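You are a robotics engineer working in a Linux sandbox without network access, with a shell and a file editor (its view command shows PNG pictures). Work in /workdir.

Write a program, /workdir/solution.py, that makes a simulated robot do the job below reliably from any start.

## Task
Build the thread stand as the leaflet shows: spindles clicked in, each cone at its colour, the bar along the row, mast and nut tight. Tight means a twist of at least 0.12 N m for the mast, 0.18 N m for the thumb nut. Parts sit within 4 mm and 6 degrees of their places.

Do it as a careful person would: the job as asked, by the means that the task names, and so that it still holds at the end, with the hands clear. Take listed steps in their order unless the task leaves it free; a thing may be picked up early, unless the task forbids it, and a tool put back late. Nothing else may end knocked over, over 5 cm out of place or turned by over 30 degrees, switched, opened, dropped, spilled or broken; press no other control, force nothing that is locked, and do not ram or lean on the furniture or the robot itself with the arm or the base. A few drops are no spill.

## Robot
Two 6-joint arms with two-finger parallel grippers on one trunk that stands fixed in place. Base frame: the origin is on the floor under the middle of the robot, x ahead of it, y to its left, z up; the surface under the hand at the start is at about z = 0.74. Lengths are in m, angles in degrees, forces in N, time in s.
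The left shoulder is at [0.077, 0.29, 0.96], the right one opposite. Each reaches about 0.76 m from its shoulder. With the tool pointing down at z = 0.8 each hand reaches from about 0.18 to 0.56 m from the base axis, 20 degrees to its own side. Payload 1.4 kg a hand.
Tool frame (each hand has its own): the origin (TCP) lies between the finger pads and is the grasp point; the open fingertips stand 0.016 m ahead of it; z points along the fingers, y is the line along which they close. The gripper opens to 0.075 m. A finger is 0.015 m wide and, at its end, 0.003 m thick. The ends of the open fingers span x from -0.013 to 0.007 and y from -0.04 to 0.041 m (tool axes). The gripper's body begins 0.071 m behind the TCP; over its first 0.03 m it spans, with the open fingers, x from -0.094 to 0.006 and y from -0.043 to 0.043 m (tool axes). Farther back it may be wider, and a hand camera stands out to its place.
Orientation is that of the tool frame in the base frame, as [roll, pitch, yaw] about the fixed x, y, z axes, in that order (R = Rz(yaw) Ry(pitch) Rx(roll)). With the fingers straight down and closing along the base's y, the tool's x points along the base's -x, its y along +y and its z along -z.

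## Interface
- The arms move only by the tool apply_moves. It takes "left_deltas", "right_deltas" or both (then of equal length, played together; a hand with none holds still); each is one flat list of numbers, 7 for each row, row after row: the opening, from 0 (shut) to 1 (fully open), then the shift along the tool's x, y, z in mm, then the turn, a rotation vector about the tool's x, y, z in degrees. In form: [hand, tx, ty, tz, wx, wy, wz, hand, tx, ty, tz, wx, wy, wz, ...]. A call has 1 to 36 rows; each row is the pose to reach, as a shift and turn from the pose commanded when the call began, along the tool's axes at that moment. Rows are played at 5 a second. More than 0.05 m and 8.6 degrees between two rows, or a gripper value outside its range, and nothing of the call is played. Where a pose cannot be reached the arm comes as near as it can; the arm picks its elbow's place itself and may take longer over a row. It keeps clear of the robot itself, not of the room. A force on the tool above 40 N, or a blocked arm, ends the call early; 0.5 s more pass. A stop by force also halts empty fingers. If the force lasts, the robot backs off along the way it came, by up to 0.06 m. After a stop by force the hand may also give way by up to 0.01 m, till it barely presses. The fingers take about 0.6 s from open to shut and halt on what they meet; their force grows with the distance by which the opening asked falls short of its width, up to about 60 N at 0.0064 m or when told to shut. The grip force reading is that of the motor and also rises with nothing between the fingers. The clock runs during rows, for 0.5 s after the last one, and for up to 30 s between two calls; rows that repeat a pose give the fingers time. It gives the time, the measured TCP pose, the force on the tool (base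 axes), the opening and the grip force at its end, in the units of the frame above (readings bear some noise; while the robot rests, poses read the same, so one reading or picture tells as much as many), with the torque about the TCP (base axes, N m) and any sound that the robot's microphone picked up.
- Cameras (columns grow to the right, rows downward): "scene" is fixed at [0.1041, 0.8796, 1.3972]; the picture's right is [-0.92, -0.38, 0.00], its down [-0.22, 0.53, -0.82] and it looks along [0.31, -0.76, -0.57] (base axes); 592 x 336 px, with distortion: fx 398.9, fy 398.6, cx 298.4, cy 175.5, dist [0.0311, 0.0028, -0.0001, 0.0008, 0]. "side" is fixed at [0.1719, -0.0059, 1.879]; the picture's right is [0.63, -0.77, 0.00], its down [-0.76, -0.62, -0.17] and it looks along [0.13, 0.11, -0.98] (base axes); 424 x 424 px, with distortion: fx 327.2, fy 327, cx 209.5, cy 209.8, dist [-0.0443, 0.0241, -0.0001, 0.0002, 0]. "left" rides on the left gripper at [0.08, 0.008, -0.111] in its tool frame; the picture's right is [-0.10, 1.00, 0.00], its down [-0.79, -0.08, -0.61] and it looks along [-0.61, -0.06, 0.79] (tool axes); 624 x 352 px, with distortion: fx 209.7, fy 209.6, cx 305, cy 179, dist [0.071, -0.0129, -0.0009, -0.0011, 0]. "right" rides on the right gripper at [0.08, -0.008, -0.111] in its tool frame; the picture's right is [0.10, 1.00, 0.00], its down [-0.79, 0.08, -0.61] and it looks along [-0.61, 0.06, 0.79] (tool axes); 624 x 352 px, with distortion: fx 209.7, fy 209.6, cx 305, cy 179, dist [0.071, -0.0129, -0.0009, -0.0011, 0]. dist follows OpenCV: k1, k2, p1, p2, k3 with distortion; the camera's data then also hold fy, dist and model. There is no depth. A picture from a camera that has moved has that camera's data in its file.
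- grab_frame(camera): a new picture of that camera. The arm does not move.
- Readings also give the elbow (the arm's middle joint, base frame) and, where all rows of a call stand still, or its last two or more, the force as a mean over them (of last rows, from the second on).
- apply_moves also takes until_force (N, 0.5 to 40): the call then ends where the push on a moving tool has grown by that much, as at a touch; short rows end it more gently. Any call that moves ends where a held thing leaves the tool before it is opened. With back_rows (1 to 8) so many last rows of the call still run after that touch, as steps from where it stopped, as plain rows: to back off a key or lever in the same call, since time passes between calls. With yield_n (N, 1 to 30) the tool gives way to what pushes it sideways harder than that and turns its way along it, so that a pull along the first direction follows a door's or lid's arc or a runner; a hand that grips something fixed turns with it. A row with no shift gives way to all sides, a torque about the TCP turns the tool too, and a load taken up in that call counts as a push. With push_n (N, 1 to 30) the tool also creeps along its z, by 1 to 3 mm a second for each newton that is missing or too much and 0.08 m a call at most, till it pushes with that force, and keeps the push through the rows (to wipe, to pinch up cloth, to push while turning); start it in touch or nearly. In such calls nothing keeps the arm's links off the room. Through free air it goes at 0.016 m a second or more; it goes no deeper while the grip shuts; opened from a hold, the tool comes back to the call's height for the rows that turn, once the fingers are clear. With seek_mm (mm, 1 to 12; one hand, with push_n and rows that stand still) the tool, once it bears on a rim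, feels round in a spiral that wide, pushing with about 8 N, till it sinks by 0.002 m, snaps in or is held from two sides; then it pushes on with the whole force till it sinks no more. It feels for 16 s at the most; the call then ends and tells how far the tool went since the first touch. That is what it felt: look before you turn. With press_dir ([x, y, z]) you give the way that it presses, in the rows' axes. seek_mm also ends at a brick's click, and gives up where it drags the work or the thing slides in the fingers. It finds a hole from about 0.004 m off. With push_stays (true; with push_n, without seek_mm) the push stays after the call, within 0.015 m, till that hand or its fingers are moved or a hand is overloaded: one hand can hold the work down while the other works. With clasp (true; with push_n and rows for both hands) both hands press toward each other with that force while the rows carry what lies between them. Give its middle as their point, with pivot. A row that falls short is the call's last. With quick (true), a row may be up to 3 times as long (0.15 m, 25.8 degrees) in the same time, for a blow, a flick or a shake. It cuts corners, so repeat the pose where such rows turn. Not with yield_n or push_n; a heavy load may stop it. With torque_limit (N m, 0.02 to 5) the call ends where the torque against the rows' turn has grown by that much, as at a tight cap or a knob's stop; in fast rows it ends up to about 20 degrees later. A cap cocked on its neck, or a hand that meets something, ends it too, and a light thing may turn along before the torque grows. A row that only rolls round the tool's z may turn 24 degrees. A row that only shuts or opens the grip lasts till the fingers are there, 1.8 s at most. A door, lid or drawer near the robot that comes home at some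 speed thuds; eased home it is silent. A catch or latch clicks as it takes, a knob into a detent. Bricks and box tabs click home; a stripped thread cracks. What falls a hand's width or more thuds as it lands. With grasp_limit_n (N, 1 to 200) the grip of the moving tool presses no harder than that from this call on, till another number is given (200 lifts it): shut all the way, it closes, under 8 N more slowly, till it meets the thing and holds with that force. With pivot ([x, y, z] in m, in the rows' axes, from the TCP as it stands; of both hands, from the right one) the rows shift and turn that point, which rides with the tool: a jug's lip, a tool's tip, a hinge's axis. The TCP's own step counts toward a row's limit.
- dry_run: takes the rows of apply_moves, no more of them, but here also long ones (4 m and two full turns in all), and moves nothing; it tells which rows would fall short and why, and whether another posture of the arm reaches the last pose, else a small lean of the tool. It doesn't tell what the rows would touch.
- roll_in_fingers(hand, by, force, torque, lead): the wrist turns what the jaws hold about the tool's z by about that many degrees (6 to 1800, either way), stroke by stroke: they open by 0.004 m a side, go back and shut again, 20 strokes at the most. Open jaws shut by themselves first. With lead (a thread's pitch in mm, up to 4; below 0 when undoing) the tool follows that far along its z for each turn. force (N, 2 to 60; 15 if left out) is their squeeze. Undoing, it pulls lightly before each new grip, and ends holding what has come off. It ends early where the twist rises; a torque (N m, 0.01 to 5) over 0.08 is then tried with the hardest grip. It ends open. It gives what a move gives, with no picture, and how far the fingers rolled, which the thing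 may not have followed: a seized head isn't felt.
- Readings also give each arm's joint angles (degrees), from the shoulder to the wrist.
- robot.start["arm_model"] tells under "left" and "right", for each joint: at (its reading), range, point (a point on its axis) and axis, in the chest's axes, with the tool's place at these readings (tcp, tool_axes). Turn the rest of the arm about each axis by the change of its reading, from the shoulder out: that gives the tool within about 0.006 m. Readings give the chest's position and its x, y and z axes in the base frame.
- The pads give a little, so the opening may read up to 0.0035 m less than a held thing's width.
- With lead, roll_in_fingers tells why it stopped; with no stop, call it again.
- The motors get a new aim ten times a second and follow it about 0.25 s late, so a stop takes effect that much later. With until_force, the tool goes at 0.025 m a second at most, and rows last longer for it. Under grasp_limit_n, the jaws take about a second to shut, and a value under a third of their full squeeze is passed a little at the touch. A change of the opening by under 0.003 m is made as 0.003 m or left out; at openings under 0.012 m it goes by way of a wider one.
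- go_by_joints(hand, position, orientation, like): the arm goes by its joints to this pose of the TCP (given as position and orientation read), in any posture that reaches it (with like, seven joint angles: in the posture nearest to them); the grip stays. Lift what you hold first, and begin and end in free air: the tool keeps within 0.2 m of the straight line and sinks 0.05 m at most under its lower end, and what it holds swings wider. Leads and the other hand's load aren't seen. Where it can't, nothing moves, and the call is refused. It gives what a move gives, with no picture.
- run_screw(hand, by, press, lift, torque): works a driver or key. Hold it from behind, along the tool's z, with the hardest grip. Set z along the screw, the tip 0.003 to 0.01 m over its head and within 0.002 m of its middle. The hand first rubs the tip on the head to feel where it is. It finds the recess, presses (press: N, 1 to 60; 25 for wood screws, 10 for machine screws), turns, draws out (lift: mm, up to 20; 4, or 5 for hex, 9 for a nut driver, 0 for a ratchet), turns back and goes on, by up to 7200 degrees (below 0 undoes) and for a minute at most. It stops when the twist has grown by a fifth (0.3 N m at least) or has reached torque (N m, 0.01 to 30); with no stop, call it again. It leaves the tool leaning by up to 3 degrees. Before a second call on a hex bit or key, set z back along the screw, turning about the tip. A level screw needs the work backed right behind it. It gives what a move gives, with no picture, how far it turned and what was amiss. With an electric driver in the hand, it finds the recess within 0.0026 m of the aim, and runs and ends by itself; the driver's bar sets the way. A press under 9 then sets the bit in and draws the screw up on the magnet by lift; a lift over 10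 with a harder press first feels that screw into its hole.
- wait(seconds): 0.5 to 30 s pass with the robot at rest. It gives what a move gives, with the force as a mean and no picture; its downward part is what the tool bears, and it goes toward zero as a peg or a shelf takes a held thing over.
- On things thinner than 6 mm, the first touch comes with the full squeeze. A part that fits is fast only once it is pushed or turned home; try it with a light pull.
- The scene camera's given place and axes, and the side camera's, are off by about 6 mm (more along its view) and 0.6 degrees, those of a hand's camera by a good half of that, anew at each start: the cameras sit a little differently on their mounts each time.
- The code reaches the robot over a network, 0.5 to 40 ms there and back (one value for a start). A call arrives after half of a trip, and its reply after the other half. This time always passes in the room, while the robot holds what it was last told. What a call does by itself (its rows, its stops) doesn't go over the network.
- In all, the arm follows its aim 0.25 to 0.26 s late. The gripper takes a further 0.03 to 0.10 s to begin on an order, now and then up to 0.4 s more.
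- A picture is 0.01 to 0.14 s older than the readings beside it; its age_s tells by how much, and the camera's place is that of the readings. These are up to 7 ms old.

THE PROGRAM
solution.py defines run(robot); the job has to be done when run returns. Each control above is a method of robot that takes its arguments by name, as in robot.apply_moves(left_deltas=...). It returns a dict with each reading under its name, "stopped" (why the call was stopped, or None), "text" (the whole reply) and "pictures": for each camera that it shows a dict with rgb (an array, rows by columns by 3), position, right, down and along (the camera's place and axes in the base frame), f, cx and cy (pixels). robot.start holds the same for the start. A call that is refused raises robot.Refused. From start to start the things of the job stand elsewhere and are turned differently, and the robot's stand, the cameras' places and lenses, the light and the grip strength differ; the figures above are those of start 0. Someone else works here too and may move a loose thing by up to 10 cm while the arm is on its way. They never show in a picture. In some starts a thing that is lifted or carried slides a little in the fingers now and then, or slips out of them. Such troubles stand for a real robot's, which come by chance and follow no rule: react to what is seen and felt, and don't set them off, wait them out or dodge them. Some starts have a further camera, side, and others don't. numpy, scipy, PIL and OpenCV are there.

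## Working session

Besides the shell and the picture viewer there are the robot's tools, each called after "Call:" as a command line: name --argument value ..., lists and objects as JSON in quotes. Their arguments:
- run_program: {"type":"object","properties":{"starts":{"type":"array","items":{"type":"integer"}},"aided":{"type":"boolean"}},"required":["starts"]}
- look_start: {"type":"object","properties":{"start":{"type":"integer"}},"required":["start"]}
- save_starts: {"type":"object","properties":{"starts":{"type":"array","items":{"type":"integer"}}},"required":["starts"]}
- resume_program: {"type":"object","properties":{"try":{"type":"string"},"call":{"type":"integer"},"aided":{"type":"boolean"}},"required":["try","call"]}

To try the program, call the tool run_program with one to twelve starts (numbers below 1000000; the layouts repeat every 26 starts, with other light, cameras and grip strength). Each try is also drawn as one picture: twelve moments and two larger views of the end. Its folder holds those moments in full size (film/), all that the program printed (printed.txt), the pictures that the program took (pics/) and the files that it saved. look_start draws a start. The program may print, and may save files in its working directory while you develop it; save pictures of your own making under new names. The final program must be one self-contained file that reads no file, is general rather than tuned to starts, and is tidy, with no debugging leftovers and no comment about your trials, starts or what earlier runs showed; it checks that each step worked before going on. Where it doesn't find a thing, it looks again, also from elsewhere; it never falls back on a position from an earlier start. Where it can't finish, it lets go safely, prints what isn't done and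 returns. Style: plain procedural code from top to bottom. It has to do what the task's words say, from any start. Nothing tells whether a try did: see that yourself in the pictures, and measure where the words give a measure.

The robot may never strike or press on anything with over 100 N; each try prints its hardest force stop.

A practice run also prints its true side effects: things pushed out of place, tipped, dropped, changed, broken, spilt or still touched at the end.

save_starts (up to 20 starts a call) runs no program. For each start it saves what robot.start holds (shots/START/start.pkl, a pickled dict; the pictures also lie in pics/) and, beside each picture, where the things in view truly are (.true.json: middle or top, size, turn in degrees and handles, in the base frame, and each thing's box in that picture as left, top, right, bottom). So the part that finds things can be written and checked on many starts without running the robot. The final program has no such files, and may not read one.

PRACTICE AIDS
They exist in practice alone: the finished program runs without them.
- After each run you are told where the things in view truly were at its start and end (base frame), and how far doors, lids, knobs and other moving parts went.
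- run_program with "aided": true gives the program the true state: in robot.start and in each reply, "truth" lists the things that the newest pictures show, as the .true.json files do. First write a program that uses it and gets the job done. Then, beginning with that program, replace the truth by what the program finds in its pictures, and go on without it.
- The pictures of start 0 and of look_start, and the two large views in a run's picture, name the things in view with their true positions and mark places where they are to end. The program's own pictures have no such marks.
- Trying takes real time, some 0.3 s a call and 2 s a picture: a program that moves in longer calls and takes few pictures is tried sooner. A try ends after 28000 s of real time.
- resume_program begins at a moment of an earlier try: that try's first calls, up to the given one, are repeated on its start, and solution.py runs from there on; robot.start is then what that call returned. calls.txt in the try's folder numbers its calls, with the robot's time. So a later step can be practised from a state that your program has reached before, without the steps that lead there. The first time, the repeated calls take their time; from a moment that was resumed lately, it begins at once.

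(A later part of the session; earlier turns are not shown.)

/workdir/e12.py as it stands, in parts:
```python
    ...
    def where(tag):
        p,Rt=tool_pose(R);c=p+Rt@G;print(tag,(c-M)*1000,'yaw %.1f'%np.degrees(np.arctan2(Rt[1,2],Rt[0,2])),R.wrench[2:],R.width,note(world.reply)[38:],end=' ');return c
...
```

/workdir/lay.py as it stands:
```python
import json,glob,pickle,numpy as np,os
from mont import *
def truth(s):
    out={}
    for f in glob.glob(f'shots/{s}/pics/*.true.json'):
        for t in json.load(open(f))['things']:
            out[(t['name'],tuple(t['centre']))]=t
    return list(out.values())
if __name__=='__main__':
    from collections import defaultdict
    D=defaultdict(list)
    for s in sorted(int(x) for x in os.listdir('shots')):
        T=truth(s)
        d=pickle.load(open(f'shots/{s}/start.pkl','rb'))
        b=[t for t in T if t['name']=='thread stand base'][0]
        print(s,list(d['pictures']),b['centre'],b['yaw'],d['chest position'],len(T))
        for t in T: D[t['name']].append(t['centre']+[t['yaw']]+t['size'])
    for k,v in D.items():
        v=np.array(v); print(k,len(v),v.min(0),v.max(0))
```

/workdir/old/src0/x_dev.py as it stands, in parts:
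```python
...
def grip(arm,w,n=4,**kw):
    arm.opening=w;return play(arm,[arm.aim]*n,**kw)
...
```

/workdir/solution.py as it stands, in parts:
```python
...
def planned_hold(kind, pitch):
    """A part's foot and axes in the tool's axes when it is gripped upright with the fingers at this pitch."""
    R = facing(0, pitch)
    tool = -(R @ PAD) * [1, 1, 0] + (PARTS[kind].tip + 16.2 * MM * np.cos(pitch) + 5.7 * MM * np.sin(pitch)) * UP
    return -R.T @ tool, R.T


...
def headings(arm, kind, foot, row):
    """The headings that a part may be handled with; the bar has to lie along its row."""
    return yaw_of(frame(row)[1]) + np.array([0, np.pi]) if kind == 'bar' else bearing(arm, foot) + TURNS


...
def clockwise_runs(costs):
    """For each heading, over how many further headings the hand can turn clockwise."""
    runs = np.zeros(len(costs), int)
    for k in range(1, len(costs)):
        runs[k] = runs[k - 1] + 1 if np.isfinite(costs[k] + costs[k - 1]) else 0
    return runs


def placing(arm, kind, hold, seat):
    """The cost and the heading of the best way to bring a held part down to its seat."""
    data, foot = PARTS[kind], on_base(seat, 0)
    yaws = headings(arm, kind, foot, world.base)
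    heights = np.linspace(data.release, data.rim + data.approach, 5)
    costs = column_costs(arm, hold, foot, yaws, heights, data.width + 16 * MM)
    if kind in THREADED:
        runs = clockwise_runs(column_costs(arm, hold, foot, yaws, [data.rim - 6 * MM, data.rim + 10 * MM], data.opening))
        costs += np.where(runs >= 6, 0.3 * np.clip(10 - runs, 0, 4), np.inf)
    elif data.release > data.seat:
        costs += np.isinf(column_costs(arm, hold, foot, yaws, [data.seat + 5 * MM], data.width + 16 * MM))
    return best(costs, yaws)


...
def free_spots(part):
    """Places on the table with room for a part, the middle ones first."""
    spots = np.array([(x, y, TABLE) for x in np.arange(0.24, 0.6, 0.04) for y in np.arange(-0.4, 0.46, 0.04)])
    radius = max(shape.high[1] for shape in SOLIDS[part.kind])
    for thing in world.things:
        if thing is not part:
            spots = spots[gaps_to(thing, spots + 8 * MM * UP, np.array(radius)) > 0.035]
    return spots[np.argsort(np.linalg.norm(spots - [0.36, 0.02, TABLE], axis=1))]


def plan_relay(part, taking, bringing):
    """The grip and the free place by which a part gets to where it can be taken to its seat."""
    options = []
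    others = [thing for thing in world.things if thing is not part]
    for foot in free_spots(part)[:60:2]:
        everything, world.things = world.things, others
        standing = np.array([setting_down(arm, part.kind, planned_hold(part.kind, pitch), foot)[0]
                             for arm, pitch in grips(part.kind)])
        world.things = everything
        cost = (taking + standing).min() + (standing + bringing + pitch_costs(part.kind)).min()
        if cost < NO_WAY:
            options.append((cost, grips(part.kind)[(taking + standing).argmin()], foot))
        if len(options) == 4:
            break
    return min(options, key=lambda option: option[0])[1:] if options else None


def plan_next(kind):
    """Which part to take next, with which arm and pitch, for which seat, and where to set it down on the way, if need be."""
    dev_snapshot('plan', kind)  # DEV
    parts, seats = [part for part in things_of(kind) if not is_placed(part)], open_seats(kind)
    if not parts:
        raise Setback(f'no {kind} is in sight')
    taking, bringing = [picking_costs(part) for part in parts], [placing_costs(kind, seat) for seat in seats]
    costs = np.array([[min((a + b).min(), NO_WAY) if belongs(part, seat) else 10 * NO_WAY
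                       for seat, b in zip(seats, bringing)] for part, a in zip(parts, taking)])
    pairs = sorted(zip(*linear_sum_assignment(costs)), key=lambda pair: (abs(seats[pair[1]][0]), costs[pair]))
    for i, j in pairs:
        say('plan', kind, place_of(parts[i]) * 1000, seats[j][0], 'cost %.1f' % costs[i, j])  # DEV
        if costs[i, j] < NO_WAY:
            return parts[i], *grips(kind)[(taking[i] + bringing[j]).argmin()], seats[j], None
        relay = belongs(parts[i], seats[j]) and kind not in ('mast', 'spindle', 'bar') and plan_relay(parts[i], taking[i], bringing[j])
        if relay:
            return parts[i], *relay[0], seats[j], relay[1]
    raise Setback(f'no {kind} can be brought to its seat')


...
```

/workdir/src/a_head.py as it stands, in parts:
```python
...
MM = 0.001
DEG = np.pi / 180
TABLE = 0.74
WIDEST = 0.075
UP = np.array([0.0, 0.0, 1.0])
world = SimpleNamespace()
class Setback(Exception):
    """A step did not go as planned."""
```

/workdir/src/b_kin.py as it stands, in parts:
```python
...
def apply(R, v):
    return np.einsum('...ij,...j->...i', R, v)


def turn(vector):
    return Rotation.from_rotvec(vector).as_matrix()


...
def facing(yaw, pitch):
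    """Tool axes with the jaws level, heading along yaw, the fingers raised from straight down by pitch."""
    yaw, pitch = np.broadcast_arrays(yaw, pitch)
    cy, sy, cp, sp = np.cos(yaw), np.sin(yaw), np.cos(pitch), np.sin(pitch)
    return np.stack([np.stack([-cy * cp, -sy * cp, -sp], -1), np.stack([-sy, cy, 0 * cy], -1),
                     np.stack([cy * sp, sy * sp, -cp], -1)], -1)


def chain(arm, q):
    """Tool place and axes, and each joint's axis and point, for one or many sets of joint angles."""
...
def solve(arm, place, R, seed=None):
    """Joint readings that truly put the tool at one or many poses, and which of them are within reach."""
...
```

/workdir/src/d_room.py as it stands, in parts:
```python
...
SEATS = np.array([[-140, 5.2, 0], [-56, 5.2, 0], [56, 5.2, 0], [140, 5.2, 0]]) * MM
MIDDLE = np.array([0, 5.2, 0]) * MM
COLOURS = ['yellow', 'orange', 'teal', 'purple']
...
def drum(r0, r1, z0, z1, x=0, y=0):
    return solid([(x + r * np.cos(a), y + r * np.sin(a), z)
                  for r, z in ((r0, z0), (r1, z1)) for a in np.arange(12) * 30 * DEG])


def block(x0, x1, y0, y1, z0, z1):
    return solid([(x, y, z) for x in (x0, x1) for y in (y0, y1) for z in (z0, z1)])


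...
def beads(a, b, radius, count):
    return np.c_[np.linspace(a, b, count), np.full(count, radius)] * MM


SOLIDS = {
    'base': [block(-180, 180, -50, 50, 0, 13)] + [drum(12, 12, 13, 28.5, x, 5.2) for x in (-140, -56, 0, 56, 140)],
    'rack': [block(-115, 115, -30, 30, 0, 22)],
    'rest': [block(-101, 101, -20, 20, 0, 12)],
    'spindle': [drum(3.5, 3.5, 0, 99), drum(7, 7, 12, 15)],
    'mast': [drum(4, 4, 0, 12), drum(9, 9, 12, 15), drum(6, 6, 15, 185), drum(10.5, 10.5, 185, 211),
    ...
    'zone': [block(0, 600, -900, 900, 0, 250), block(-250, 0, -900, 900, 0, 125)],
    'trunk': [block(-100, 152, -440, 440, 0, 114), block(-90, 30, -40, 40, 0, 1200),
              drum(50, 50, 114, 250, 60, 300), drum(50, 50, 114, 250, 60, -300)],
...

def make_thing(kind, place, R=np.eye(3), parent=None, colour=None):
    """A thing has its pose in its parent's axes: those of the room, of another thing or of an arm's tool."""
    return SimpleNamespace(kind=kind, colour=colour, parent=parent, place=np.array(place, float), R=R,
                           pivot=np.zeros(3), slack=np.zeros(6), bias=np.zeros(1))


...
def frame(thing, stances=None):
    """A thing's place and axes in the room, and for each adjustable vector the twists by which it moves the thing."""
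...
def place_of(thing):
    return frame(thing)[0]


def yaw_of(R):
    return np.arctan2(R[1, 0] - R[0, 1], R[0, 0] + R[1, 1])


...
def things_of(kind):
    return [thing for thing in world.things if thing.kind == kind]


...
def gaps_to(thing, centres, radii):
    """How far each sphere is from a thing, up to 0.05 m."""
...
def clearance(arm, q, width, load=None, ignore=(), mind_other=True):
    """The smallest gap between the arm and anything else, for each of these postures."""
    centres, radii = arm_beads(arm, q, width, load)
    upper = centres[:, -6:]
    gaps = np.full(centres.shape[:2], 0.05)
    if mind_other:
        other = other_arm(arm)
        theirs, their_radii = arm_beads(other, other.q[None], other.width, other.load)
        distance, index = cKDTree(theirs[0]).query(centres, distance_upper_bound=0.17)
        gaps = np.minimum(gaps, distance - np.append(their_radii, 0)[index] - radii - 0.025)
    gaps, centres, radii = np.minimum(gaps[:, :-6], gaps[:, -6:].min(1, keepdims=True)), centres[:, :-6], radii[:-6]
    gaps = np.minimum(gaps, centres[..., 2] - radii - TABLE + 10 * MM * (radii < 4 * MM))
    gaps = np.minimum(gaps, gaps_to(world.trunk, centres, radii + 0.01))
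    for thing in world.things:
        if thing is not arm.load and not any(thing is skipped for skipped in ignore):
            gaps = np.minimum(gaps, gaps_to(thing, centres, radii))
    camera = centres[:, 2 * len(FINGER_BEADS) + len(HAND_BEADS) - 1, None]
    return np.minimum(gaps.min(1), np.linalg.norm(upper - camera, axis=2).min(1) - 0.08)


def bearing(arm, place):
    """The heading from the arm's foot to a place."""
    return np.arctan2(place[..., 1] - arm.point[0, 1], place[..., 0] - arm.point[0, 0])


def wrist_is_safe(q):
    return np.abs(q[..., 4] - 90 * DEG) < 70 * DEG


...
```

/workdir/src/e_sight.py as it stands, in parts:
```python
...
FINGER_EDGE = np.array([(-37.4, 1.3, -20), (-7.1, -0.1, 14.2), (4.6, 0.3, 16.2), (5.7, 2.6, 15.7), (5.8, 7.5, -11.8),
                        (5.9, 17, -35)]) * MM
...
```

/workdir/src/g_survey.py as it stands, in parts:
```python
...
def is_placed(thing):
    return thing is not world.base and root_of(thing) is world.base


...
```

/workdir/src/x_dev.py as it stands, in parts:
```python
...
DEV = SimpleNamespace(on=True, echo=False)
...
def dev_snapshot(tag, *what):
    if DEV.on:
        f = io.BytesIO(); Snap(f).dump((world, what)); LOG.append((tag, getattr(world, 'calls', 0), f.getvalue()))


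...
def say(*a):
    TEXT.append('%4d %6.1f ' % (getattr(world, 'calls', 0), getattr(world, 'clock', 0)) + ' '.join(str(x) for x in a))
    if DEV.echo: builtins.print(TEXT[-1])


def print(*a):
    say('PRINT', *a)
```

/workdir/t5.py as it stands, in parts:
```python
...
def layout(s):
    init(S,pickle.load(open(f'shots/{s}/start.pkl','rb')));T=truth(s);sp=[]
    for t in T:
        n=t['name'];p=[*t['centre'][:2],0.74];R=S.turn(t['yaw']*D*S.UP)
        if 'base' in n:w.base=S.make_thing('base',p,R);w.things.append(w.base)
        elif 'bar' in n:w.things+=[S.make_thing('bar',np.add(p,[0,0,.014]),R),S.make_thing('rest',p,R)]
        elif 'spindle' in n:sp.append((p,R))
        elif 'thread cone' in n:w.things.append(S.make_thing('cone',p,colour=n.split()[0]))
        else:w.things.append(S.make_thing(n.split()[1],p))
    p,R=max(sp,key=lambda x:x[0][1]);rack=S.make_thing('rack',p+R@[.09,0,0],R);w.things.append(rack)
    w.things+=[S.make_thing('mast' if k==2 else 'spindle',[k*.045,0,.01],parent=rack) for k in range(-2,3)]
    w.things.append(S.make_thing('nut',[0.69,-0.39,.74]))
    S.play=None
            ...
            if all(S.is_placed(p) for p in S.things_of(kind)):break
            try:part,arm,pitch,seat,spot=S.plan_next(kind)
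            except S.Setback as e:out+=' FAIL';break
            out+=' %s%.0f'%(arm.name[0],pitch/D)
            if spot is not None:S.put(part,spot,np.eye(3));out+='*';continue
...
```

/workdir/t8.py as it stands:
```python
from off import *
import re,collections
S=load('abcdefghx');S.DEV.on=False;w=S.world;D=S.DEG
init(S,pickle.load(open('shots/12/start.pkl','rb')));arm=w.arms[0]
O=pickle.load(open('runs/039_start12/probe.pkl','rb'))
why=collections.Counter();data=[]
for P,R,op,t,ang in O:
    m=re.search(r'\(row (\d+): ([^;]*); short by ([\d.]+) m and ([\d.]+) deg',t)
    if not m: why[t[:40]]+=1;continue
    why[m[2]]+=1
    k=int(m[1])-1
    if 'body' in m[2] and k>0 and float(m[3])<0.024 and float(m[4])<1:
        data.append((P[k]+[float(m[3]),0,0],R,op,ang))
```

```bash
cd /workdir; cut -c13- runs/040_start12/log.txt
```

```text
bar -0.02 0.772 -98 20  234  226  218  211  204  203  202  201  201 
bar -0.02 0.772 -98 35  229  221  213  208  203  202  201  201  201 
bar -0.02 0.772 -90 20  227  221  216  211  205  202  201  201  199 
bar -0.02 0.772 -90 35  227  223  217  213  208  203  201  201  201 
bar -0.02 0.772 -82 20  229  224  219  214  209  203  201  200  199 
bar -0.02 0.772 -82 35  231  226  223  218  213  208  201  200  200 
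bar -0.02 0.8 -98 20  225  218  213  208  207  207  207  205  323j
bar -0.02 0.8 -98 35  223  217  213  208  208  208  207  207  205 
bar -0.02 0.8 -90 20  227  221  216  210  206  206  206  206  205 
bar -0.02 0.8 -90 35  227  223  217  212  208  206  206  206  205 
bar -0.02 0.8 -82 20  229  224  219  213  207  207  207  207  205 
bar -0.02 0.8 -82 35  231  226  223  218  212  207  205  205  204 
bar -0.02 0.83 -98 20  214  211  207  207  207  207  207  205  331j
bar -0.02 0.83 -98 35  214  211  208  207  208  208  207  207  205 
bar -0.02 0.83 -90 20  216  211  209  206  206  206  206  206  205 
bar -0.02 0.83 -90 35  219  214  210  206  206  206  206  206  205 
bar -0.02 0.83 -82 20  218  214  210  207  207  207  207  207  205 
bar -0.02 0.83 -82 35  222  217  213  209  207  207  205  205  204 
bar -0.02 0.86 -98 20  207  207  207  207  207  138  140  325j 339j
bar -0.02 0.86 -98 35  207  207  207  207  207  138  140  143  147 
bar -0.02 0.86 -90 20  205  205  206  206  206  137  140  143  146 
bar -0.02 0.86 -90 35  206  205  206  206  205  137  139  143  145 
bar -0.02 0.86 -82 20  207  205  205  207  207  138  140  143  146 
bar -0.02 0.86 -82 35  207  205  205  205  205  136  139  143  145 
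bar 0.08 0.772 -98 20  234  226  218  211  204  203  202  201  201 
bar 0.08 0.772 -98 35  229  221  213  208  203  202  201  201  201 
bar 0.08 0.772 -90 20  227  221  216  211  205  202  201  201  201 
bar 0.08 0.772 -90 35  227  223  217  213  208  203  201  201  201 
bar 0.08 0.772 -82 20  229  224  219  214  209  203  201  200  199 
bar 0.08 0.772 -82 35  231  226  223  218  213  208  201  200  200 
bar 0.08 0.8 -98 20  225  218  213  208  207  207  207  205  205 
bar 0.08 0.8 -98 35  223  217  213  208  208  208  207  207  205 
bar 0.08 0.8 -90 20  227  221  216  210  206  206  206  206  205 
bar 0.08 0.8 -90 35  227  223  217  213  208  206  206  206  205 
bar 0.08 0.8 -82 20  229  224  219  213  207  207  207  207  205 
bar 0.08 0.8 -82 35  231  226  223  218  212  207  205  205  204 
bar 0.08 0.83 -98 20  214  211  207  207  207  207  207  205  205 
bar 0.08 0.83 -98 35  214  211  208  207  208  208  207  207  205 
bar 0.08 0.83 -90 20  216  211  209  206  206  206  206  206  205 
bar 0.08 0.83 -90 35  219  214  210  206  206  206  206  206  205 
bar 0.08 0.83 -82 20  218  214  210  207  207  207  207  207  205 
bar 0.08 0.83 -82 35  222  217  213  209  207  207  205  205  204 
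bar 0.08 0.86 -98 20  207  207  207  207  207  138  140  143  323j
bar 0.08 0.86 -98 35  207  207  207  207  207  138  140  143  147 
bar 0.08 0.86 -90 20  205  205  206  206  206  137  140  143  146 
bar 0.08 0.86 -90 35  206  205  205  206  205  137  139  143  145 
bar 0.08 0.86 -82 20  207  205  205  207  207  138  140  143  146 
bar 0.08 0.86 -82 35  207  205  205  205  205  136  139  143  145 
dish 0.28 0.76 -30  174  180  185  193  201  264 
dish 0.28 0.76 0  144  151  158  178  204  281 
dish 0.28 0.76 30  174  180  185  191  199  270 
dish 0.28 0.79 -30  189  189  189  193  201  209 
dish 0.28 0.79 0  169  169  174  194  202  221 
dish 0.28 0.79 30  189  189  189  191  199  209 
dish 0.28 0.83 -30  197  195  194  191  195  204 
dish 0.28 0.83 0  179  178  181  203  226  243 
dish 0.28 0.83 30  197  195  194  191  194  199 
dish 0.28 0.87 -30  192  194  194  191  194  208 
dish 0.28 0.87 0  326j 175  176  199  221  244 
dish 0.28 0.87 30  192  194  194  191  190  193 
dish 0.28 0.91 -30  336j 137  144  165  180  189 
dish 0.28 0.91 0  338j 141  154  173  199  228 
dish 0.28 0.91 30  330j 135  140  148  155  164 
dish 0.22 0.76 -30  174  180  185  193  201  264 
dish 0.22 0.76 0  144  151  158  165  197  281 
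dish 0.22 0.76 30  174  180  185  191  199  270 
dish 0.22 0.79 -30  189  189  189  193  201  209 
dish 0.22 0.79 0  169  169  169  169  173  209 
dish 0.22 0.79 30  189  189  189  191  199  209 
dish 0.22 0.83 -30  197  195  194  191  208  223 
dish 0.22 0.83 0  179  178  175  173  172  176 
dish 0.22 0.83 30  197  195  194  191  194  199 
dish 0.22 0.87 -30  324j 194  194  191  203  226 
dish 0.22 0.87 0  323j 175  175  173  171  181 
dish 0.22 0.87 30  192  194  194  191  189  188 
dish 0.22 0.91 -30  326j  -    -   141  178  211 
dish 0.22 0.91 0  326j  -    -   123  130  138 
dish 0.22 0.91 30  323j 138  144  150  157  163 
dish 0.38 0.76 -30  174  180  185  193  200  256 
dish 0.38 0.76 0  144  151  157  164  191  281 
dish 0.38 0.76 30  170  179  185  191  199  270 
dish 0.38 0.79 -30  189  189  189  193  200  209 
dish 0.38 0.79 0  169  169  169  169  170  199 
dish 0.38 0.79 30  189  189  189  191  199  209 
dish 0.38 0.83 -30  197  195  194  191  195  199 
dish 0.38 0.83 0  179  178  175  173  170  175 
dish 0.38 0.83 30  197  195  194  191  208  225 
dish 0.38 0.87 -30  192  194  194  191  190  188 
dish 0.38 0.87 0  336j 175  175  173  170  168 
dish 0.38 0.87 30  336j 194  194  191  203  226 
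dish 0.38 0.91 -30  333j 137  143  150  158  165 
dish 0.38 0.91 0  359j 325j  -   123  131  140 
dish 0.38 0.91 30  355j 327j  -   135  180  211 
dish -0.28 0.76 -30  578j 554j 529j 503j 477j 445j
dish -0.28 0.76 0  545j 524j 503j 485j 465j 445j
dish -0.28 0.76 30  481j 471j 461j 454j 446j 444j
dish -0.28 0.79 -30  579j 554j 531j 505j 479j 448j
dish -0.28 0.79 0  548j 528j 505j 485j 468j 448j
dish -0.28 0.79 30  481j 471j 461j 456j 450j 448j
dish -0.28 0.83 -30  585j 563j 539j 511j 483j 454j
dish -0.28 0.83 0  554j 536j 514j 491j 472j 454j
dish -0.28 0.83 30  490j 478j 466j 461j 457j 453j
dish -0.28 0.87 -30  592j 571j 547j 520j 492j 463j
dish -0.28 0.87 0  565j 546j 525j 501j 482j 462j
dish -0.28 0.87 30  505j 489j 482j 474j 468j 463j
dish -0.28 0.91 -30  602j 582j 558j 533j 504j 475j
dish -0.28 0.91 0  578j 558j 537j 518j 497j 476j
dish -0.28 0.91 30  524j 510j 500j 489j 484j 477j
```

```bash
cd /workdir; export OMP_NUM_THREADS=1 OPENBLAS_NUM_THREADS=1; sed -i "s#O=pickle.load(open('runs/039_start12/probe.pkl','rb'))#O=pickle.load(open('runs/039_start12/probe.pkl','rb'))+pickle.load(open('runs/040_start12/probe.pkl','rb'))#" t8.py; cat > t9.py <<'E'
from t8 import *
from scipy.optimize import least_squares
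np.set_printoptions(precision=1,suppress=True,linewidth=200)
data=[d for d in data if d[0][0]>0.155 and d[0][1]<0.39];print(len(data))
P=np.array([d[0] for d in data])*1000;R=np.array([d[1] for d in data])
def rod(a,b,r,n):return np.c_[np.linspace(a,b,n),np.full(n,r)]
def hand(v):
    ty,tx,cy,cz,cx0,cx1,kx,kz,kr,my,mz,tz,bz=v[:13]
    H=[]
    for s in(1,-1):
        H+=[rod((cx0,s*ty,tz),(cx0,s*my,mz),0,5),rod((cx0,s*my,mz),(cx0,s*cy,cz),0,5),rod((tx,s*ty,tz),(cx1,s*cy,cz),0,10),rod((cx0,s*cy,cz),(cx1,s*cy,cz),0,6),rod((cx0,s*cy,bz),(cx1,s*cy,bz),0,6)]
    H+=[rod((kx,0,kz),(kx,0,kz),kr,1),rod((0,0,-124),(kx,0,kz),10,5)]
    return np.vstack(H)
def dist(v):
    H=hand(v);c=P[:,None]+np.einsum('nij,kj->nki',R,H[:,:3])
    d=np.stack([c[...,0]-150,c[...,2]-v[13]],-1);a=np.linalg.norm(np.maximum(d,0),axis=-1)+np.minimum(d.max(-1),0)
    b=np.hypot(c[...,0]-v[15],c[...,1]-300)-v[14]
    return np.minimum(a,b)-H[:,3]-15
v0=np.r_[41,-7,62,-58,6,-96,90,-124,15,45,-10,16,-75,853,45,60.]
r=least_squares(lambda v:np.r_[dist(v).min(1),0.1*(v-v0)],v0,loss='soft_l1',f_scale=1)
print(r.x);d=dist(r.x);e=d.min(1);print(np.percentile(e,[1,5,25,50,75,95,99]))
for i in np.argsort(-np.abs(e))[:22]:print(P[i],(np.array(data[i][3])/D),round(e[i],1),d[i].argmin())
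E
python3 t9.py
```

```text
1297
[  40.     5.1   62.4  -56.6    5.1  -92.2   89.1 -124.1    7.5   44.9  -10.6   13.6  -67.5  854.1   36.    69.5]
[-17.5  -7.7  -1.3   0.1   1.1   6.   10.7]
[171. 380. 760.] [0. 0. 0.] -25.0 0
[158.  298.7 756.4] [ 11.2 -31.4 -10.1] -22.7 0
[234.  204.  860.7] [-12.6  17.8  -0. ] 21.4 69
[175. 220. 760.] [0. 0. 0.] -21.0 0
[175. 280. 760.] [0. 0. 0.] -21.0 32
[175. 280. 760.] [0. 0. 0.] -21.0 0
[175. 220. 760.] [0. 0. 0.] -21.0 32
[175. 380. 760.] [0. 0. 0.] -21.0 32
[172.  268.  755.7] [ 22.3 -31.1   4.7] -19.8 0
[166. 280. 910.] [0. 0. 0.] -19.7 69
[181. 280. 910.] [0. 0. 0.] -18.8 69
[173.  282.  755.6] [ 23.8 -29.4  -0. ] -18.3 0
[220.  253.1 811.1] [ 8.  19.3 -9.1] 18.1 69
[174. 280. 910.] [0. 0. 0.] -17.8 69
[190. 280. 910.] [0. 0. 0.] -17.8 69
[210. 220. 790.] [0. 0. 0.] 17.6 69
[200. 380. 790.] [0. 0. 0.] 17.6 69
[197.  290.  755.4] [ 40.8 -32.3  29.6] -17.5 9
[276.  366.5 777.4] [-32.2  30.5   0. ] -17.3 69
[175.  373.2 755.5] [ 25. -30.   0.] -17.1 0
[179.  279.1 763.5] [-9.3 -9.4 -0. ] -17.0 69
[162.  -19.1 766.4] [  0.2 -20.4  18.2] -16.8 0
```

```bash
cd /workdir; export OMP_NUM_THREADS=1 OPENBLAS_NUM_THREADS=1; cat > t9.py <<'E'
from t8 import *
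np.set_printoptions(precision=1,suppress=True,linewidth=200)
data=[d for d in data if d[0][0]>0.155];print(len(data))
P=np.array([d[0] for d in data]);R=np.array([d[1] for d in data])
B=S.beads
side=np.vstack([B((5,40,14),(5,45,-11),0,3),B((5,45,-11),(5,62,-57),0,4),B((-8,40,14),(-92,62,-57),0,9),B((5,62,-57),(-92,62,-57),0,6),B((5,62,-70),(-92,62,-70),0,6)])
G=np.vstack([side,side*[1,-1,1,1],B((0,0,-124),(70,0,-124),12,4),B((84,0,-121),(84,0,-121),19,1),B((-44,0,-105),(-44,0,-200),33,4)])
S.SOLIDS['trunk']=[S.block(-100,150,-425,425,54,114),S.block(-100,150,-170,170,0,54),S.drum(42,42,114,250,62,300)]
c=P[:,None]+np.einsum('nij,kj->nki',R,G[:,:3]);d=S.gaps_to(w.trunk,c,G[:,3])*1000-15;e=d.min(1)
print(len(G),np.percentile(e,[1,5,25,50,75,95,99]))
def ang(R):return np.array([np.arctan2(-R[0,1],R[1,1]),np.arcsin(-R[2,0]),np.arcsin(R[2,1])])/D
for i in np.r_[np.argsort(-e)[:22],np.argsort(e)[:12]]:print(P[i]*1000,ang(R[i]),round(e[i],1),d[i].argmin(),c[i,d[i].argmin()]*1000)
E
python3 t9.py
```

```text
1387
65 [-16.  -10.   -2.9  -0.5   0.8   4.1   9.5]
[174. 280. 910.] [  0. -10.   0.] 19.7 60 [ 112.3  280.  1043.7]
[166. 280. 910.] [-30. -10.   0.] 19.7 60 [ 112.6  310.9 1043.7]
[234.  204.  860.7] [-12.6  17.8   0. ] 16.1 60 [119.8 229.6 950.2]
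[215.  434.2 907.4] [63.3 37.8  0. ] 14.4 60 [151.8 308.7 951.4]
[188.  260.8 901.5] [68.9  4.2  0. ] 13.6 22 [126.5 273.8 970.9]
[159. 380. 910.] [-30.   0.   0.] 11.5 34 [123.7 328.8 967. ]
[175.  257.4 906.5] [-66.4  14.7   0. ] 10.8 50 [109.2 253.3 972.9]
[182.  202.  920.9] [ 62.5  11.4 -19.5] 10.8 25 [123.8 274.3 975.3]
[267.  260.2 879.5] [-5.5 23.3  0. ] 10.5 60 [142.6 272.2 957.5]
[158. 220. 910.] [30.  0.  0.] 10.5 6 [122.7 271.2 967. ]
[166. 380. 910.] [-30.  10.   0.] 10.2 50 [120.2 334.8 978.1]
[181.  391.  905.1] [103.7  14.5 -17.4] 10.0 0 [148.5 381.9 879. ]
[183.  245.6 915.4] [-86.2  13.    3. ] 9.9 50 [116.4 261.8 979.2]
[255.  399.3 915.9] [ 25.6  30.7 -19.6] 9.8 60 [124.1 357.3 968.7]
[176.  257.2 899.5] [ 56.2 -12.7   0. ] 9.4 6 [128.8 298.1 956.2]
[182.  257.8 894.9] [-103.1  -12.1    1. ] 9.4 34 [119.1 265.2 950.6]
[277.  332.6 893. ] [20.3 39.2  0. ] 9.1 60 [144.2 283.5 933.6]
[176.  296.1 920.5] [74.  -9.4  7. ] 9.0 6 [124.7 315.5 984.7]
[162.  276.3 927.4] [ 43.1 -13.3   0. ] 8.9 0 [128.8 300.  914.9]
[227. 280. 830.] [0. 0. 0.] 8.8 60 [143. 280. 951.]
[164. 220. 910.] [30. 10.  0.] 8.8 22 [118.2 265.2 978.1]
[174.  263.3 897. ] [-105.7  -33.3    0. ] 8.8 34 [107.  254.  947.4]
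[191.  293.7 929.4] [-24.6  26.2   0. ] -23.0 60 [  73.9  347.3 1001. ]
[276.  366.5 777.4] [-32.2  30.5   0. ] -21.2 60 [162.7 437.8 839. ]
[179.  279.1 763.5] [-9.3 -9.4  0. ] -18.9 60 [116.8 289.3 896.6]
[197.  305.1 775.4] [ 3.  -2.7 -3.1] -17.8 60 [118.7 307.8 900.1]
[305.  -78.  771.7] [-150.7  -34.2   10. ] -17.8 63 [ 180.2 -125.7  883.2]
[270.   65.1 778.2] [-41.7  12.5  19.9] -17.2 60 [165.9 113.1 870.8]
[251.  113.2 780.6] [-51.9  15.9  12.6] -17.0 60 [164.4 191.  871. ]
[257. 380. 760.] [-30.  10.   0.] -16.8 60 [167.2 431.9 864.6]
[162.  -19.1 766.4] [  6.7 -20.4 -17. ] -16.8 0 [148.2  14.5 744. ]
[255.  340.7 847.9] [15.2 35.6  0. ] -16.3 60 [121.1 304.4 897.5]
[244.  286.8 846.2] [-27.5  21.3  24.5] -16.3 60 [118.  316.1 916.6]
[245.  339.1 778.4] [-49.1  18.4   0. ] -16.2 60 [167.8 428.2 866.7]
```

```bash
cd /workdir; wc -l e[5-9].py e1[0-2].py; cat e10.py; echo ------; cat e11.py; echo -----; cat e12.py
```

```text
  20 e5.py
  14 e6.py
  11 e7.py
  16 e8.py
  14 e9.py
  22 e10.py
  12 e11.py
  23 e12.py
 132 total
def main(robot):
    t0=time.time()
    L,R=begin(robot,1,wl=0,wr=0.041)
    S=onbase(0.14);M=onbase(0);pit=45*DEG
    p,Rt=tool_pose(L);off=Rt.T@(np.array([0.382,-0.121,1.039-0.0565])-p);print(off)
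    Rp=facing(-55*DEG,pit)
    line(L,S+0.135*UP-Rp@off,Rp,step=0.015);go(L,S+0.125*UP-Rp@off,Rp);snap('left','cone over');snap('right','cone over')
    for z in(0.10,0.08,0.065,0.055,0.045,0.038,0.03):
        line(L,S+z*UP-Rp@off,Rp);say(L,S+z*UP-Rp@off,Rp,z);print(tr(snap('right','cone %g'%z),'purple'))
        if L.wrench[2]>4:break
    snap('left','cone seated');grip(L,0.07,8,grasp_limit_n=200);line(L,S+0.14*UP-Rp@off,Rp,step=0.008);print(tr(snap('left','cone off'),'purple'),tr(snap('right','off'),'purple'))
    gq(L,ik(L,[0.33,0.0,1.08],Rp));gq(L,ik(L,[0.3,0.35,1.02],facing(20*DEG,30*DEG)))
    # bar with the right hand
    P=np.array([0.294,0.025,TABLE]);pit=30*DEG
    gq(R,ik(R,[0.28,-0.2,1.0],facing(50*DEG,pit)))
    off=pick(R,P,102*DEG,pit,0.012,0.04,'bar')
    p,Rt=tool_pose(R);line(R,np.r_[p[:2],1.03],Rt,step=0.01)
    off=off+Rt.T@(0.014*UP)
    Rp=facing(85*DEG,pit)
    line(R,M+0.275*UP-Rp@off,Rp,step=0.01);go(R,M+0.255*UP-Rp@off,Rp);print(tr(snap('right','bar over'),'bar'),M)
    aimcam(L,M+0.23*UP,[0.25,0.3,1.05]);print(tr(snap('left','bar over'),'bar'))
    print(off,time.time()-t0)
------
def main(robot):
    L,R=setup(robot,1);A=R
    p,Rt=tool_pose(A)
    slide(A,np.r_[p[:2],1.05],facing(radial(A,p),25*DEG),step=0.02)
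    slide(A,np.array([0.42,-0.3,1.03]),facing(0,35*DEG),step=0.03)
    q0=A.q.copy();s=np.array([1,1,1,1,1,1.])
    for rep in range(2):
        for c in list(np.arange(0,3.6,0.1))+list(np.arange(1.0,-2.6,-0.1)):
            play(A,[q0+s*c*DEG]);keep('st',c=c,q=(A.q-q0)/DEG,W=A.torque.copy(),t=world.reply['clock'])
    play(A,[q0+s*2.5*DEG]*2)
    for k in range(10):
        rd(robot.wait(seconds=1));print((A.q-q0)/DEG)
-----
def sweep(arm,c,y0,y1,pit,F=0,step=6,**kw):
    n=int(np.ceil(abs(y1-y0)/(step*DEG)));t=np.arange(1,n+1)/n
    R=facing(y0+(y1-y0)*t,pit)
    q,ok=solve(arm,c-R@G,R);assert ok.all(),ok
    q=np.array([lean(arm,x,-F*UP) for x in q])
    return glide(arm,q,**kw)
def main(robot):
    L,R=begin(robot,1,wl=0.07,wr=0)
    M=np.array([0.4264,0.0328,TABLE]);pit=40*DEG
    y0=radial(R,M)+50*DEG;y1=y0-100*DEG
    def where(tag):
        p,Rt=tool_pose(R);c=p+Rt@G;print(tag,(c-M)*1000,'yaw %.1f'%np.degrees(np.arctan2(Rt[1,2],Rt[0,2])),R.wrench[2:],R.width,note(world.reply)[38:],end=' ');return c
    z=where('start')[2]-0.0015
    for k in range(24):
        R.opening=0.036;play(R,[R.q+BIAS]*4)
        sweep(R,np.r_[M[:2],z],y1,y0,pit)
        Rp=facing(y0,pit);servo(R,np.r_[M[:2],z]-Rp@G,Rp,tol=0.0015)
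        grip(R,0,5)
        if R.width<0.02:break
        sweep(R,np.r_[M[:2],z-0.0003],y0,y1,pit,learn=False);c=where('stroke %d'%k);z-=0.00028
        f=snap('right','turned');b=tr(f,'bar');print(b)
        if abs(b[0][1]+95)>3 or abs(np.arctan2(*tool_pose(R)[1][1::-1,2])-y1)>2*DEG:break
    snap('left','end')
```

```bash
cd /workdir; python3 - <<'E'
p='src/d_room.py';s=open(p).read()
a=s.index("    'trunk': [");b=s.index("    'palm':")
s=s[:a]+"""    'trunk': [block(-100, 150, -430, 430, 54, 114), block(-100, 150, -170, 170, 0, 54), block(-90, 30, -40, 40, 0, 1200),
              drum(42, 48, 114, 320, 62, 300), drum(42, 48, 114, 320, 62, -300)],
"""+s[b:]
s=s.replace("""

def make_thing(""","""# What the controller keeps off the robot's body: the fully open hand with a margin.
GUARD_BEADS = np.vstack([beads(a, b, 15, count) * [1, side, 1, 1] for side in (1, -1) for a, b, count in (
    ((5, 40, 14), (5, 45, -11), 3), ((5, 45, -11), (5, 62, -57), 4), ((-8, 40, 14), (-92, 62, -57), 9),
    ((5, 62, -57), (-92, 62, -57), 6), ((5, 62, -70), (-92, 62, -70), 6))] + [beads((0, 0, -124), (87, 0, -124), 31, 5)])


def make_thing(""",1)
s=s.replace("""    gaps = np.minimum(gaps, gaps_to(world.trunk, centres, radii + 0.01))
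""","""    gaps = np.minimum(gaps, gaps_to(world.trunk, centres, radii + 4 * MM))
""")
s=s.replace("""    return np.minimum(gaps.min(1), np.linalg.norm(upper - camera, axis=2).min(1) - 0.08)
""","""    p, R, _, _ = chain(arm, q)
    guarded = gaps_to(world.trunk, p[:, None] + GUARD_BEADS[:, :3] @ np.swapaxes(R, 1, 2), GUARD_BEADS[:, 3])
    return np.min([gaps.min(1), guarded.min(1), np.linalg.norm(upper - camera, axis=2).min(1) - 0.08], 0)
""")
open(p,'w').write(s)
E
cat > src/h_plan.py <<'E'


# ---------------------------------------------------------------- choosing arm, grip and heading


def handling(tip, width, hover, approach, rim, seat, release, pitches, force=200):
    return SimpleNamespace(tip=tip * MM, width=width * MM, hover=hover * MM, approach=approach * MM, rim=rim * MM,
                           seat=seat * MM, release=release * MM, force=force, opening=min(WIDEST, (width + 20) * MM),
                           pitches=np.arange(pitches[0], pitches[1] + 1, 5) * DEG)


# Height of the fingertips on the part and its width there; how far above the part and above its rim the hand starts
# to look; heights of its foot over the table at the rim, on its seat and where it may be let go; the fingers' pitches.
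PARTS = {'mast': handling(190, 21, 50, 30, 28.5, 18, 18, (5, 60)),
         'spindle': handling(69, 7, 70, 40, 28.5, 18, 18, (5, 60)),
         'dish': handling(6.5, 20, 90, 40, 117, 33.5, 70, (-25, 60)),
         'adapter': handling(22, 31, 90, 40, 117, 48, 80, (-25, 60)),
         'cone': handling(75, 54, 70, 25, 117, 37.5, 37.5, (-20, 60), force=15),
         'bar': handling(2.5, 18, 80, 22, 248, 229, 229, (10, 45)),
         'nut': handling(5, 24, 90, 25, 248, 237, 240, (-25, 60))}
THREADED = ('mast', 'nut')
PAD = np.array([-1.5, 0, 9]) * MM
TURNS = np.arange(-110, 111, 10) * DEG
NO_WAY = 50.0


def grips(kind):
    """The ways to take a part. To stay off the robot's body, the hand may lean aside and draw the bar over as it shuts."""
    slants = [(0, 0)] + [(13 * side, draw * side) for side in (1, -1) for draw in (7, 14)] * (kind == 'bar')
    return [SimpleNamespace(arm=arm, pitch=pitch, lean=lean * DEG, draw=draw * MM,
                            cost=((pitch - 25 * DEG) / (25 * DEG)) ** 2 + abs(draw) / 4 + abs(lean) / 10,
                            opening=PARTS[kind].opening + 1.2 * abs(draw) * MM)
            for arm in world.arms for pitch in PARTS[kind].pitches for lean, draw in slants]


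def planned_hold(kind, pitch, lean=0.0):
    """A part's foot and axes in the tool's axes when it is gripped upright with the fingers at this pitch."""
    R = turn([-lean, 0, 0]) @ facing(0, pitch)
    height = PARTS[kind].tip - 17 * MM * abs(lean) - (FINGER_EDGE[1:3] * [1, 0, 1] @ R[2]).min()
    return -R.T @ [-R[0] @ PAD, (height - 4 * MM) * np.tan(lean), height], R.T


def hold_of(part):
    (p, R, _), (p_tool, R_tool, _) = frame(part), frame(part.parent)
    return R_tool.T @ (p - p_tool), R_tool.T @ R


def tool_for(hold, foot, yaw, offset=np.zeros(3)):
    """The tool pose that has a held part upright with this heading, at an offset from a foot along its own axes."""
    heading = turn(np.ravel(yaw)[:, None] * UP).reshape(np.shape(yaw) + (3, 3))
    R = heading @ hold[1].T
    return foot + apply(heading, offset) - R @ hold[0], R


def way_in(grip, rise):
    """The offset from which the hand comes down on a part."""
    return np.multiply.outer(rise, [np.tan(max(-grip.pitch, 0)), np.tan(grip.lean), 1]) + [0, grip.draw, 0]


def above(rises):
    return np.multiply.outer(rises, UP)


def column_costs(arm, hold, foot, yaws, offsets, width, ignore=()):
    """For each heading, how awkward it is to move the hand through these offsets from a foot."""
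    q, ok = solve(arm, *tool_for(hold, foot, yaws[:, None], offsets))
    room = np.minimum(q - arm.low, arm.high - q).min((1, 2))
    ok = (ok & wrist_is_safe(q)).all(1) & (room > 2 * DEG)
    costs = np.full(len(yaws), np.inf)
    if ok.any():
        gaps = clearance(arm, q[ok].reshape(-1, 6), width, ignore=ignore, mind_other=False).reshape(-1, len(offsets)).min(1)
        costs[ok] = np.where(gaps < 2.5 * MM, np.inf, 5 * np.clip(1 - gaps / 0.016, 0, 1) ** 2 + (5 * DEG / room[ok]) ** 2
                             + (np.abs(q[ok, :, 4] - 90 * DEG).max(1) / (70 * DEG)) ** 2
                             + (np.abs(q[ok, :, 5]).max(1) / (130 * DEG)) ** 2 + (25 * DEG / q[ok, :, 2].min(1)) ** 2)
    return costs


def headings(arm, kind, foot, row):
    """The headings that a part may be handled with; the bar has to lie along its row."""
    return yaw_of(frame(row)[1]) + np.array([0, np.pi]) if kind == 'bar' else bearing(arm, foot) + TURNS


def best(costs, yaws):
    return costs.min(), yaws[costs.argmin()]


def picking(part, grip, foot=None):
    """The cost and the heading of the best way to take a part with this grip, where it is or at another foot."""
    foot = place_of(part) if foot is None else foot
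    yaws = headings(grip.arm, part.kind, foot, part)
    return best(column_costs(grip.arm, planned_hold(part.kind, grip.pitch, grip.lean), foot, yaws,
                             way_in(grip, [0, 0.025, 0.05, PARTS[part.kind].hover]), grip.opening + 4 * MM,
                             [part] + things_of('rest') * (part.kind == 'bar')), yaws)


def on_base(seat, height):
    p, R, _ = frame(world.base)
    return p + R @ (seat + height * UP)


def clockwise_runs(costs):
    """For each heading, over how many further headings the hand can turn clockwise."""
    runs = np.zeros(len(costs), int)
    for k in range(1, len(costs)):
        runs[k] = runs[k - 1] + 1 if np.isfinite(costs[k] + costs[k - 1]) else 0
    return runs


def placing(arm, kind, hold, seat):
    """The cost and the heading of the best way to bring a held part down to its seat."""
    data, foot = PARTS[kind], on_base(seat, 0)
    yaws = headings(arm, kind, foot, world.base)
    heights = np.linspace(data.release, data.rim + data.approach, 5)
    costs = column_costs(arm, hold, foot, yaws, above(heights), data.width + 16 * MM)
    if kind in THREADED:
        runs = clockwise_runs(column_costs(arm, hold, foot, yaws, above([data.rim - 8 * MM, data.rim + 0.02]), data.opening))
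        costs += np.where(runs >= 6, 0.3 * np.clip(10 - runs, 0, 4), np.inf)
    elif data.release > data.seat:
        costs += np.isinf(column_costs(arm, hold, foot, yaws, above([data.seat + 5 * MM]), data.width + 16 * MM))
    return best(costs, yaws)


def picking_costs(part, foot=None):
    return np.array([picking(part, grip, foot)[0] + grip.cost for grip in grips(part.kind)])


def placing_costs(kind, seat):
    return np.array([placing(grip.arm, kind, planned_hold(kind, grip.pitch), seat)[0] for grip in grips(kind)])


def stack_at(seat):
    return [thing for thing in world.things if thing.parent is world.base and abs(thing.place[0] - seat[0]) < 0.01]


def open_seats(kind):
    return [seat for seat in ([MIDDLE] if kind in ('mast', 'bar', 'nut') else SEATS)
            if all(thing.kind != kind for thing in stack_at(seat))]


def belongs(part, seat):
    return part.colour is None or SEATS[COLOURS.index(part.colour), 0] == seat[0]


def free_spots(part):
    """Places on the table with room for a part, the middle ones first."""
    spots = np.array([(x, y, TABLE) for x in np.arange(0.24, 0.6, 0.04) for y in np.arange(-0.4, 0.46, 0.04)])
    radius = max(shape.high[1] for shape in SOLIDS[part.kind])
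    for thing in world.things:
        if thing is not part:
            spots = spots[gaps_to(thing, spots + 8 * MM * UP, np.array(radius)) > 0.035]
    return spots[np.argsort(np.linalg.norm(spots - [0.36, 0.02, TABLE], axis=1))]


def plan_relay(part, taking, bringing):
    """The grip and the free place by which a part gets to where it can be taken to its seat."""
    options = []
    for foot in free_spots(part)[:60:2]:
        standing = picking_costs(part, foot)
        cost = (taking + standing).min() + (standing + bringing).min()
        if cost < NO_WAY:
            options.append((cost, grips(part.kind)[(taking + standing).argmin()], foot))
        if len(options) == 4:
            break
    return min(options, key=lambda option: option[0])[1:] if options else None


def plan_next(kind):
    """Which part to take next, with which grip, for which seat, and where to set it down on the way, if need be."""
    dev_snapshot('plan', kind)  # DEV
    parts, seats = [part for part in things_of(kind) if not is_placed(part)], open_seats(kind)
    if not parts:
        raise Setback(f'no {kind} is in sight')
    taking, bringing = [picking_costs(part) for part in parts], [placing_costs(kind, seat) for seat in seats]
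    costs = np.array([[min((a + b).min(), NO_WAY) if belongs(part, seat) else 10 * NO_WAY
                       for seat, b in zip(seats, bringing)] for part, a in zip(parts, taking)])
    for i, j in sorted(zip(*linear_sum_assignment(costs)), key=lambda pair: (abs(seats[pair[1]][0]), costs[pair])):
        say('plan', kind, place_of(parts[i]) * 1000, seats[j][0], 'cost %.1f' % costs[i, j])  # DEV
        if costs[i, j] < NO_WAY:
            return parts[i], grips(kind)[(taking[i] + bringing[j]).argmin()], seats[j], None
        if belongs(parts[i], seats[j]) and kind not in ('mast', 'spindle', 'bar'):
            relay = plan_relay(parts[i], taking[i], bringing[j])
            if relay:
                return parts[i], relay[0], seats[j], relay[1]
    raise Setback(f'no {kind} can be brought to its seat')
E
python3 - <<'E'
s=open('/workdir/t5.py').read()
s=s.replace("part,arm,pitch,seat,spot=","part,g,seat,spot=").replace("out+=' %s%.0f'%(arm.name[0],pitch/D)","out+=' %s%.0f'%(g.arm.name[0],g.pitch/D)+('L%.0f'%(g.draw*1000) if g.lean else '')")
s=s.replace("[0.69,-0.39,.74]","p+R@[.17,.07,0]")
open('/workdir/t5.py','w').write(s)
E
export OMP_NUM_THREADS=1 OPENBLAS_NUM_THREADS=1; (timeout 500 python3 t5.py "[8,3,16,21]" > /tmp/a.txt 2>&1 &  timeout 500 python3 t5.py "[12,15,19,23]" > /tmp/b.txt 2>&1; wait); cat /tmp/a.txt /tmp/b.txt
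```

```text
8  mas r30/0 spi r40/1 l40/1 r25/0 r30/0 dis r40/1 l45/3 r30/0 r25/0 ada l40/1 r45/3 l35/0 l15/1 con l60/5 l-20/6 l30/0 l35/4 bar r20L-7/7 nut r25/1 89
3  mas r30/0 spi r40/1 l45/1 r30/0 l30/0 dis r40/1 r-15/4 r25/0 r30/0 ada l40/1 r45/1 l25/0 l30/0 con l40/1 l15/3 l25/0 l25/2 bar r30/2 nut r30/2 75
16  mas r35/0 spi r40/1 l40/1 r20/0 r30/0 dis r40/1 l45/2 r25/0 r30/0 ada r40/1 l40/1 r25/0 l30/0 con l40/2 l15/3 l25/0 l30/0 bar r30/2 nut r35/1 89
21  mas l50/2 spi r40/1 l40/1 l30/0 r35/0 dis r40/1 l40/1 l25/0 r30/0 ada l40/1 r50/2 l25/0 l25/0 con l10/2 l5/2 l25/0 l30/0 bar r45/3 nut r45/4 86
12  mas r30/0 spi l40/1 r45/1 r20/0 r30/0 dis r40/1 r-20/5 r25/0 r25/0 ada l40/1 r40/1 l30/1 l15/0 con l40/2 l20/4 l25/0 l35/1 bar l40L7/7 nut r30/1 94
15  mas l35/1 spi r40/1 l40/1 r30/0 l25/0 dis r40/1 l40/1 r40/1 r-15/3 ada l35/1 r45/1 l20/0 l15/0 con l40/1 l10/1 l25/0 l25/0 bar r35L-7/7 nut r40/2 85
19  mas r45/1 spi r40/1 l40/1 r30/0 l30/0 dis r40/1 l40/1 l25/0 r-15/3 ada r40/1 l40/1 l25/0 l25/0 con l5/1 l5/2 l25/0 l25/0 bar FAIL nut r40/2 91
23  mas r45/1 spi r40/1 l40/1 r35/0 l35/1 dis r40/1 l40/1 r25/0 l30/0 ada l40/1 l10/2 l25/0 l30/0 con l40/2 l55/3 l25/0 l25/1 bar r40/3 nut r40/3 90
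```

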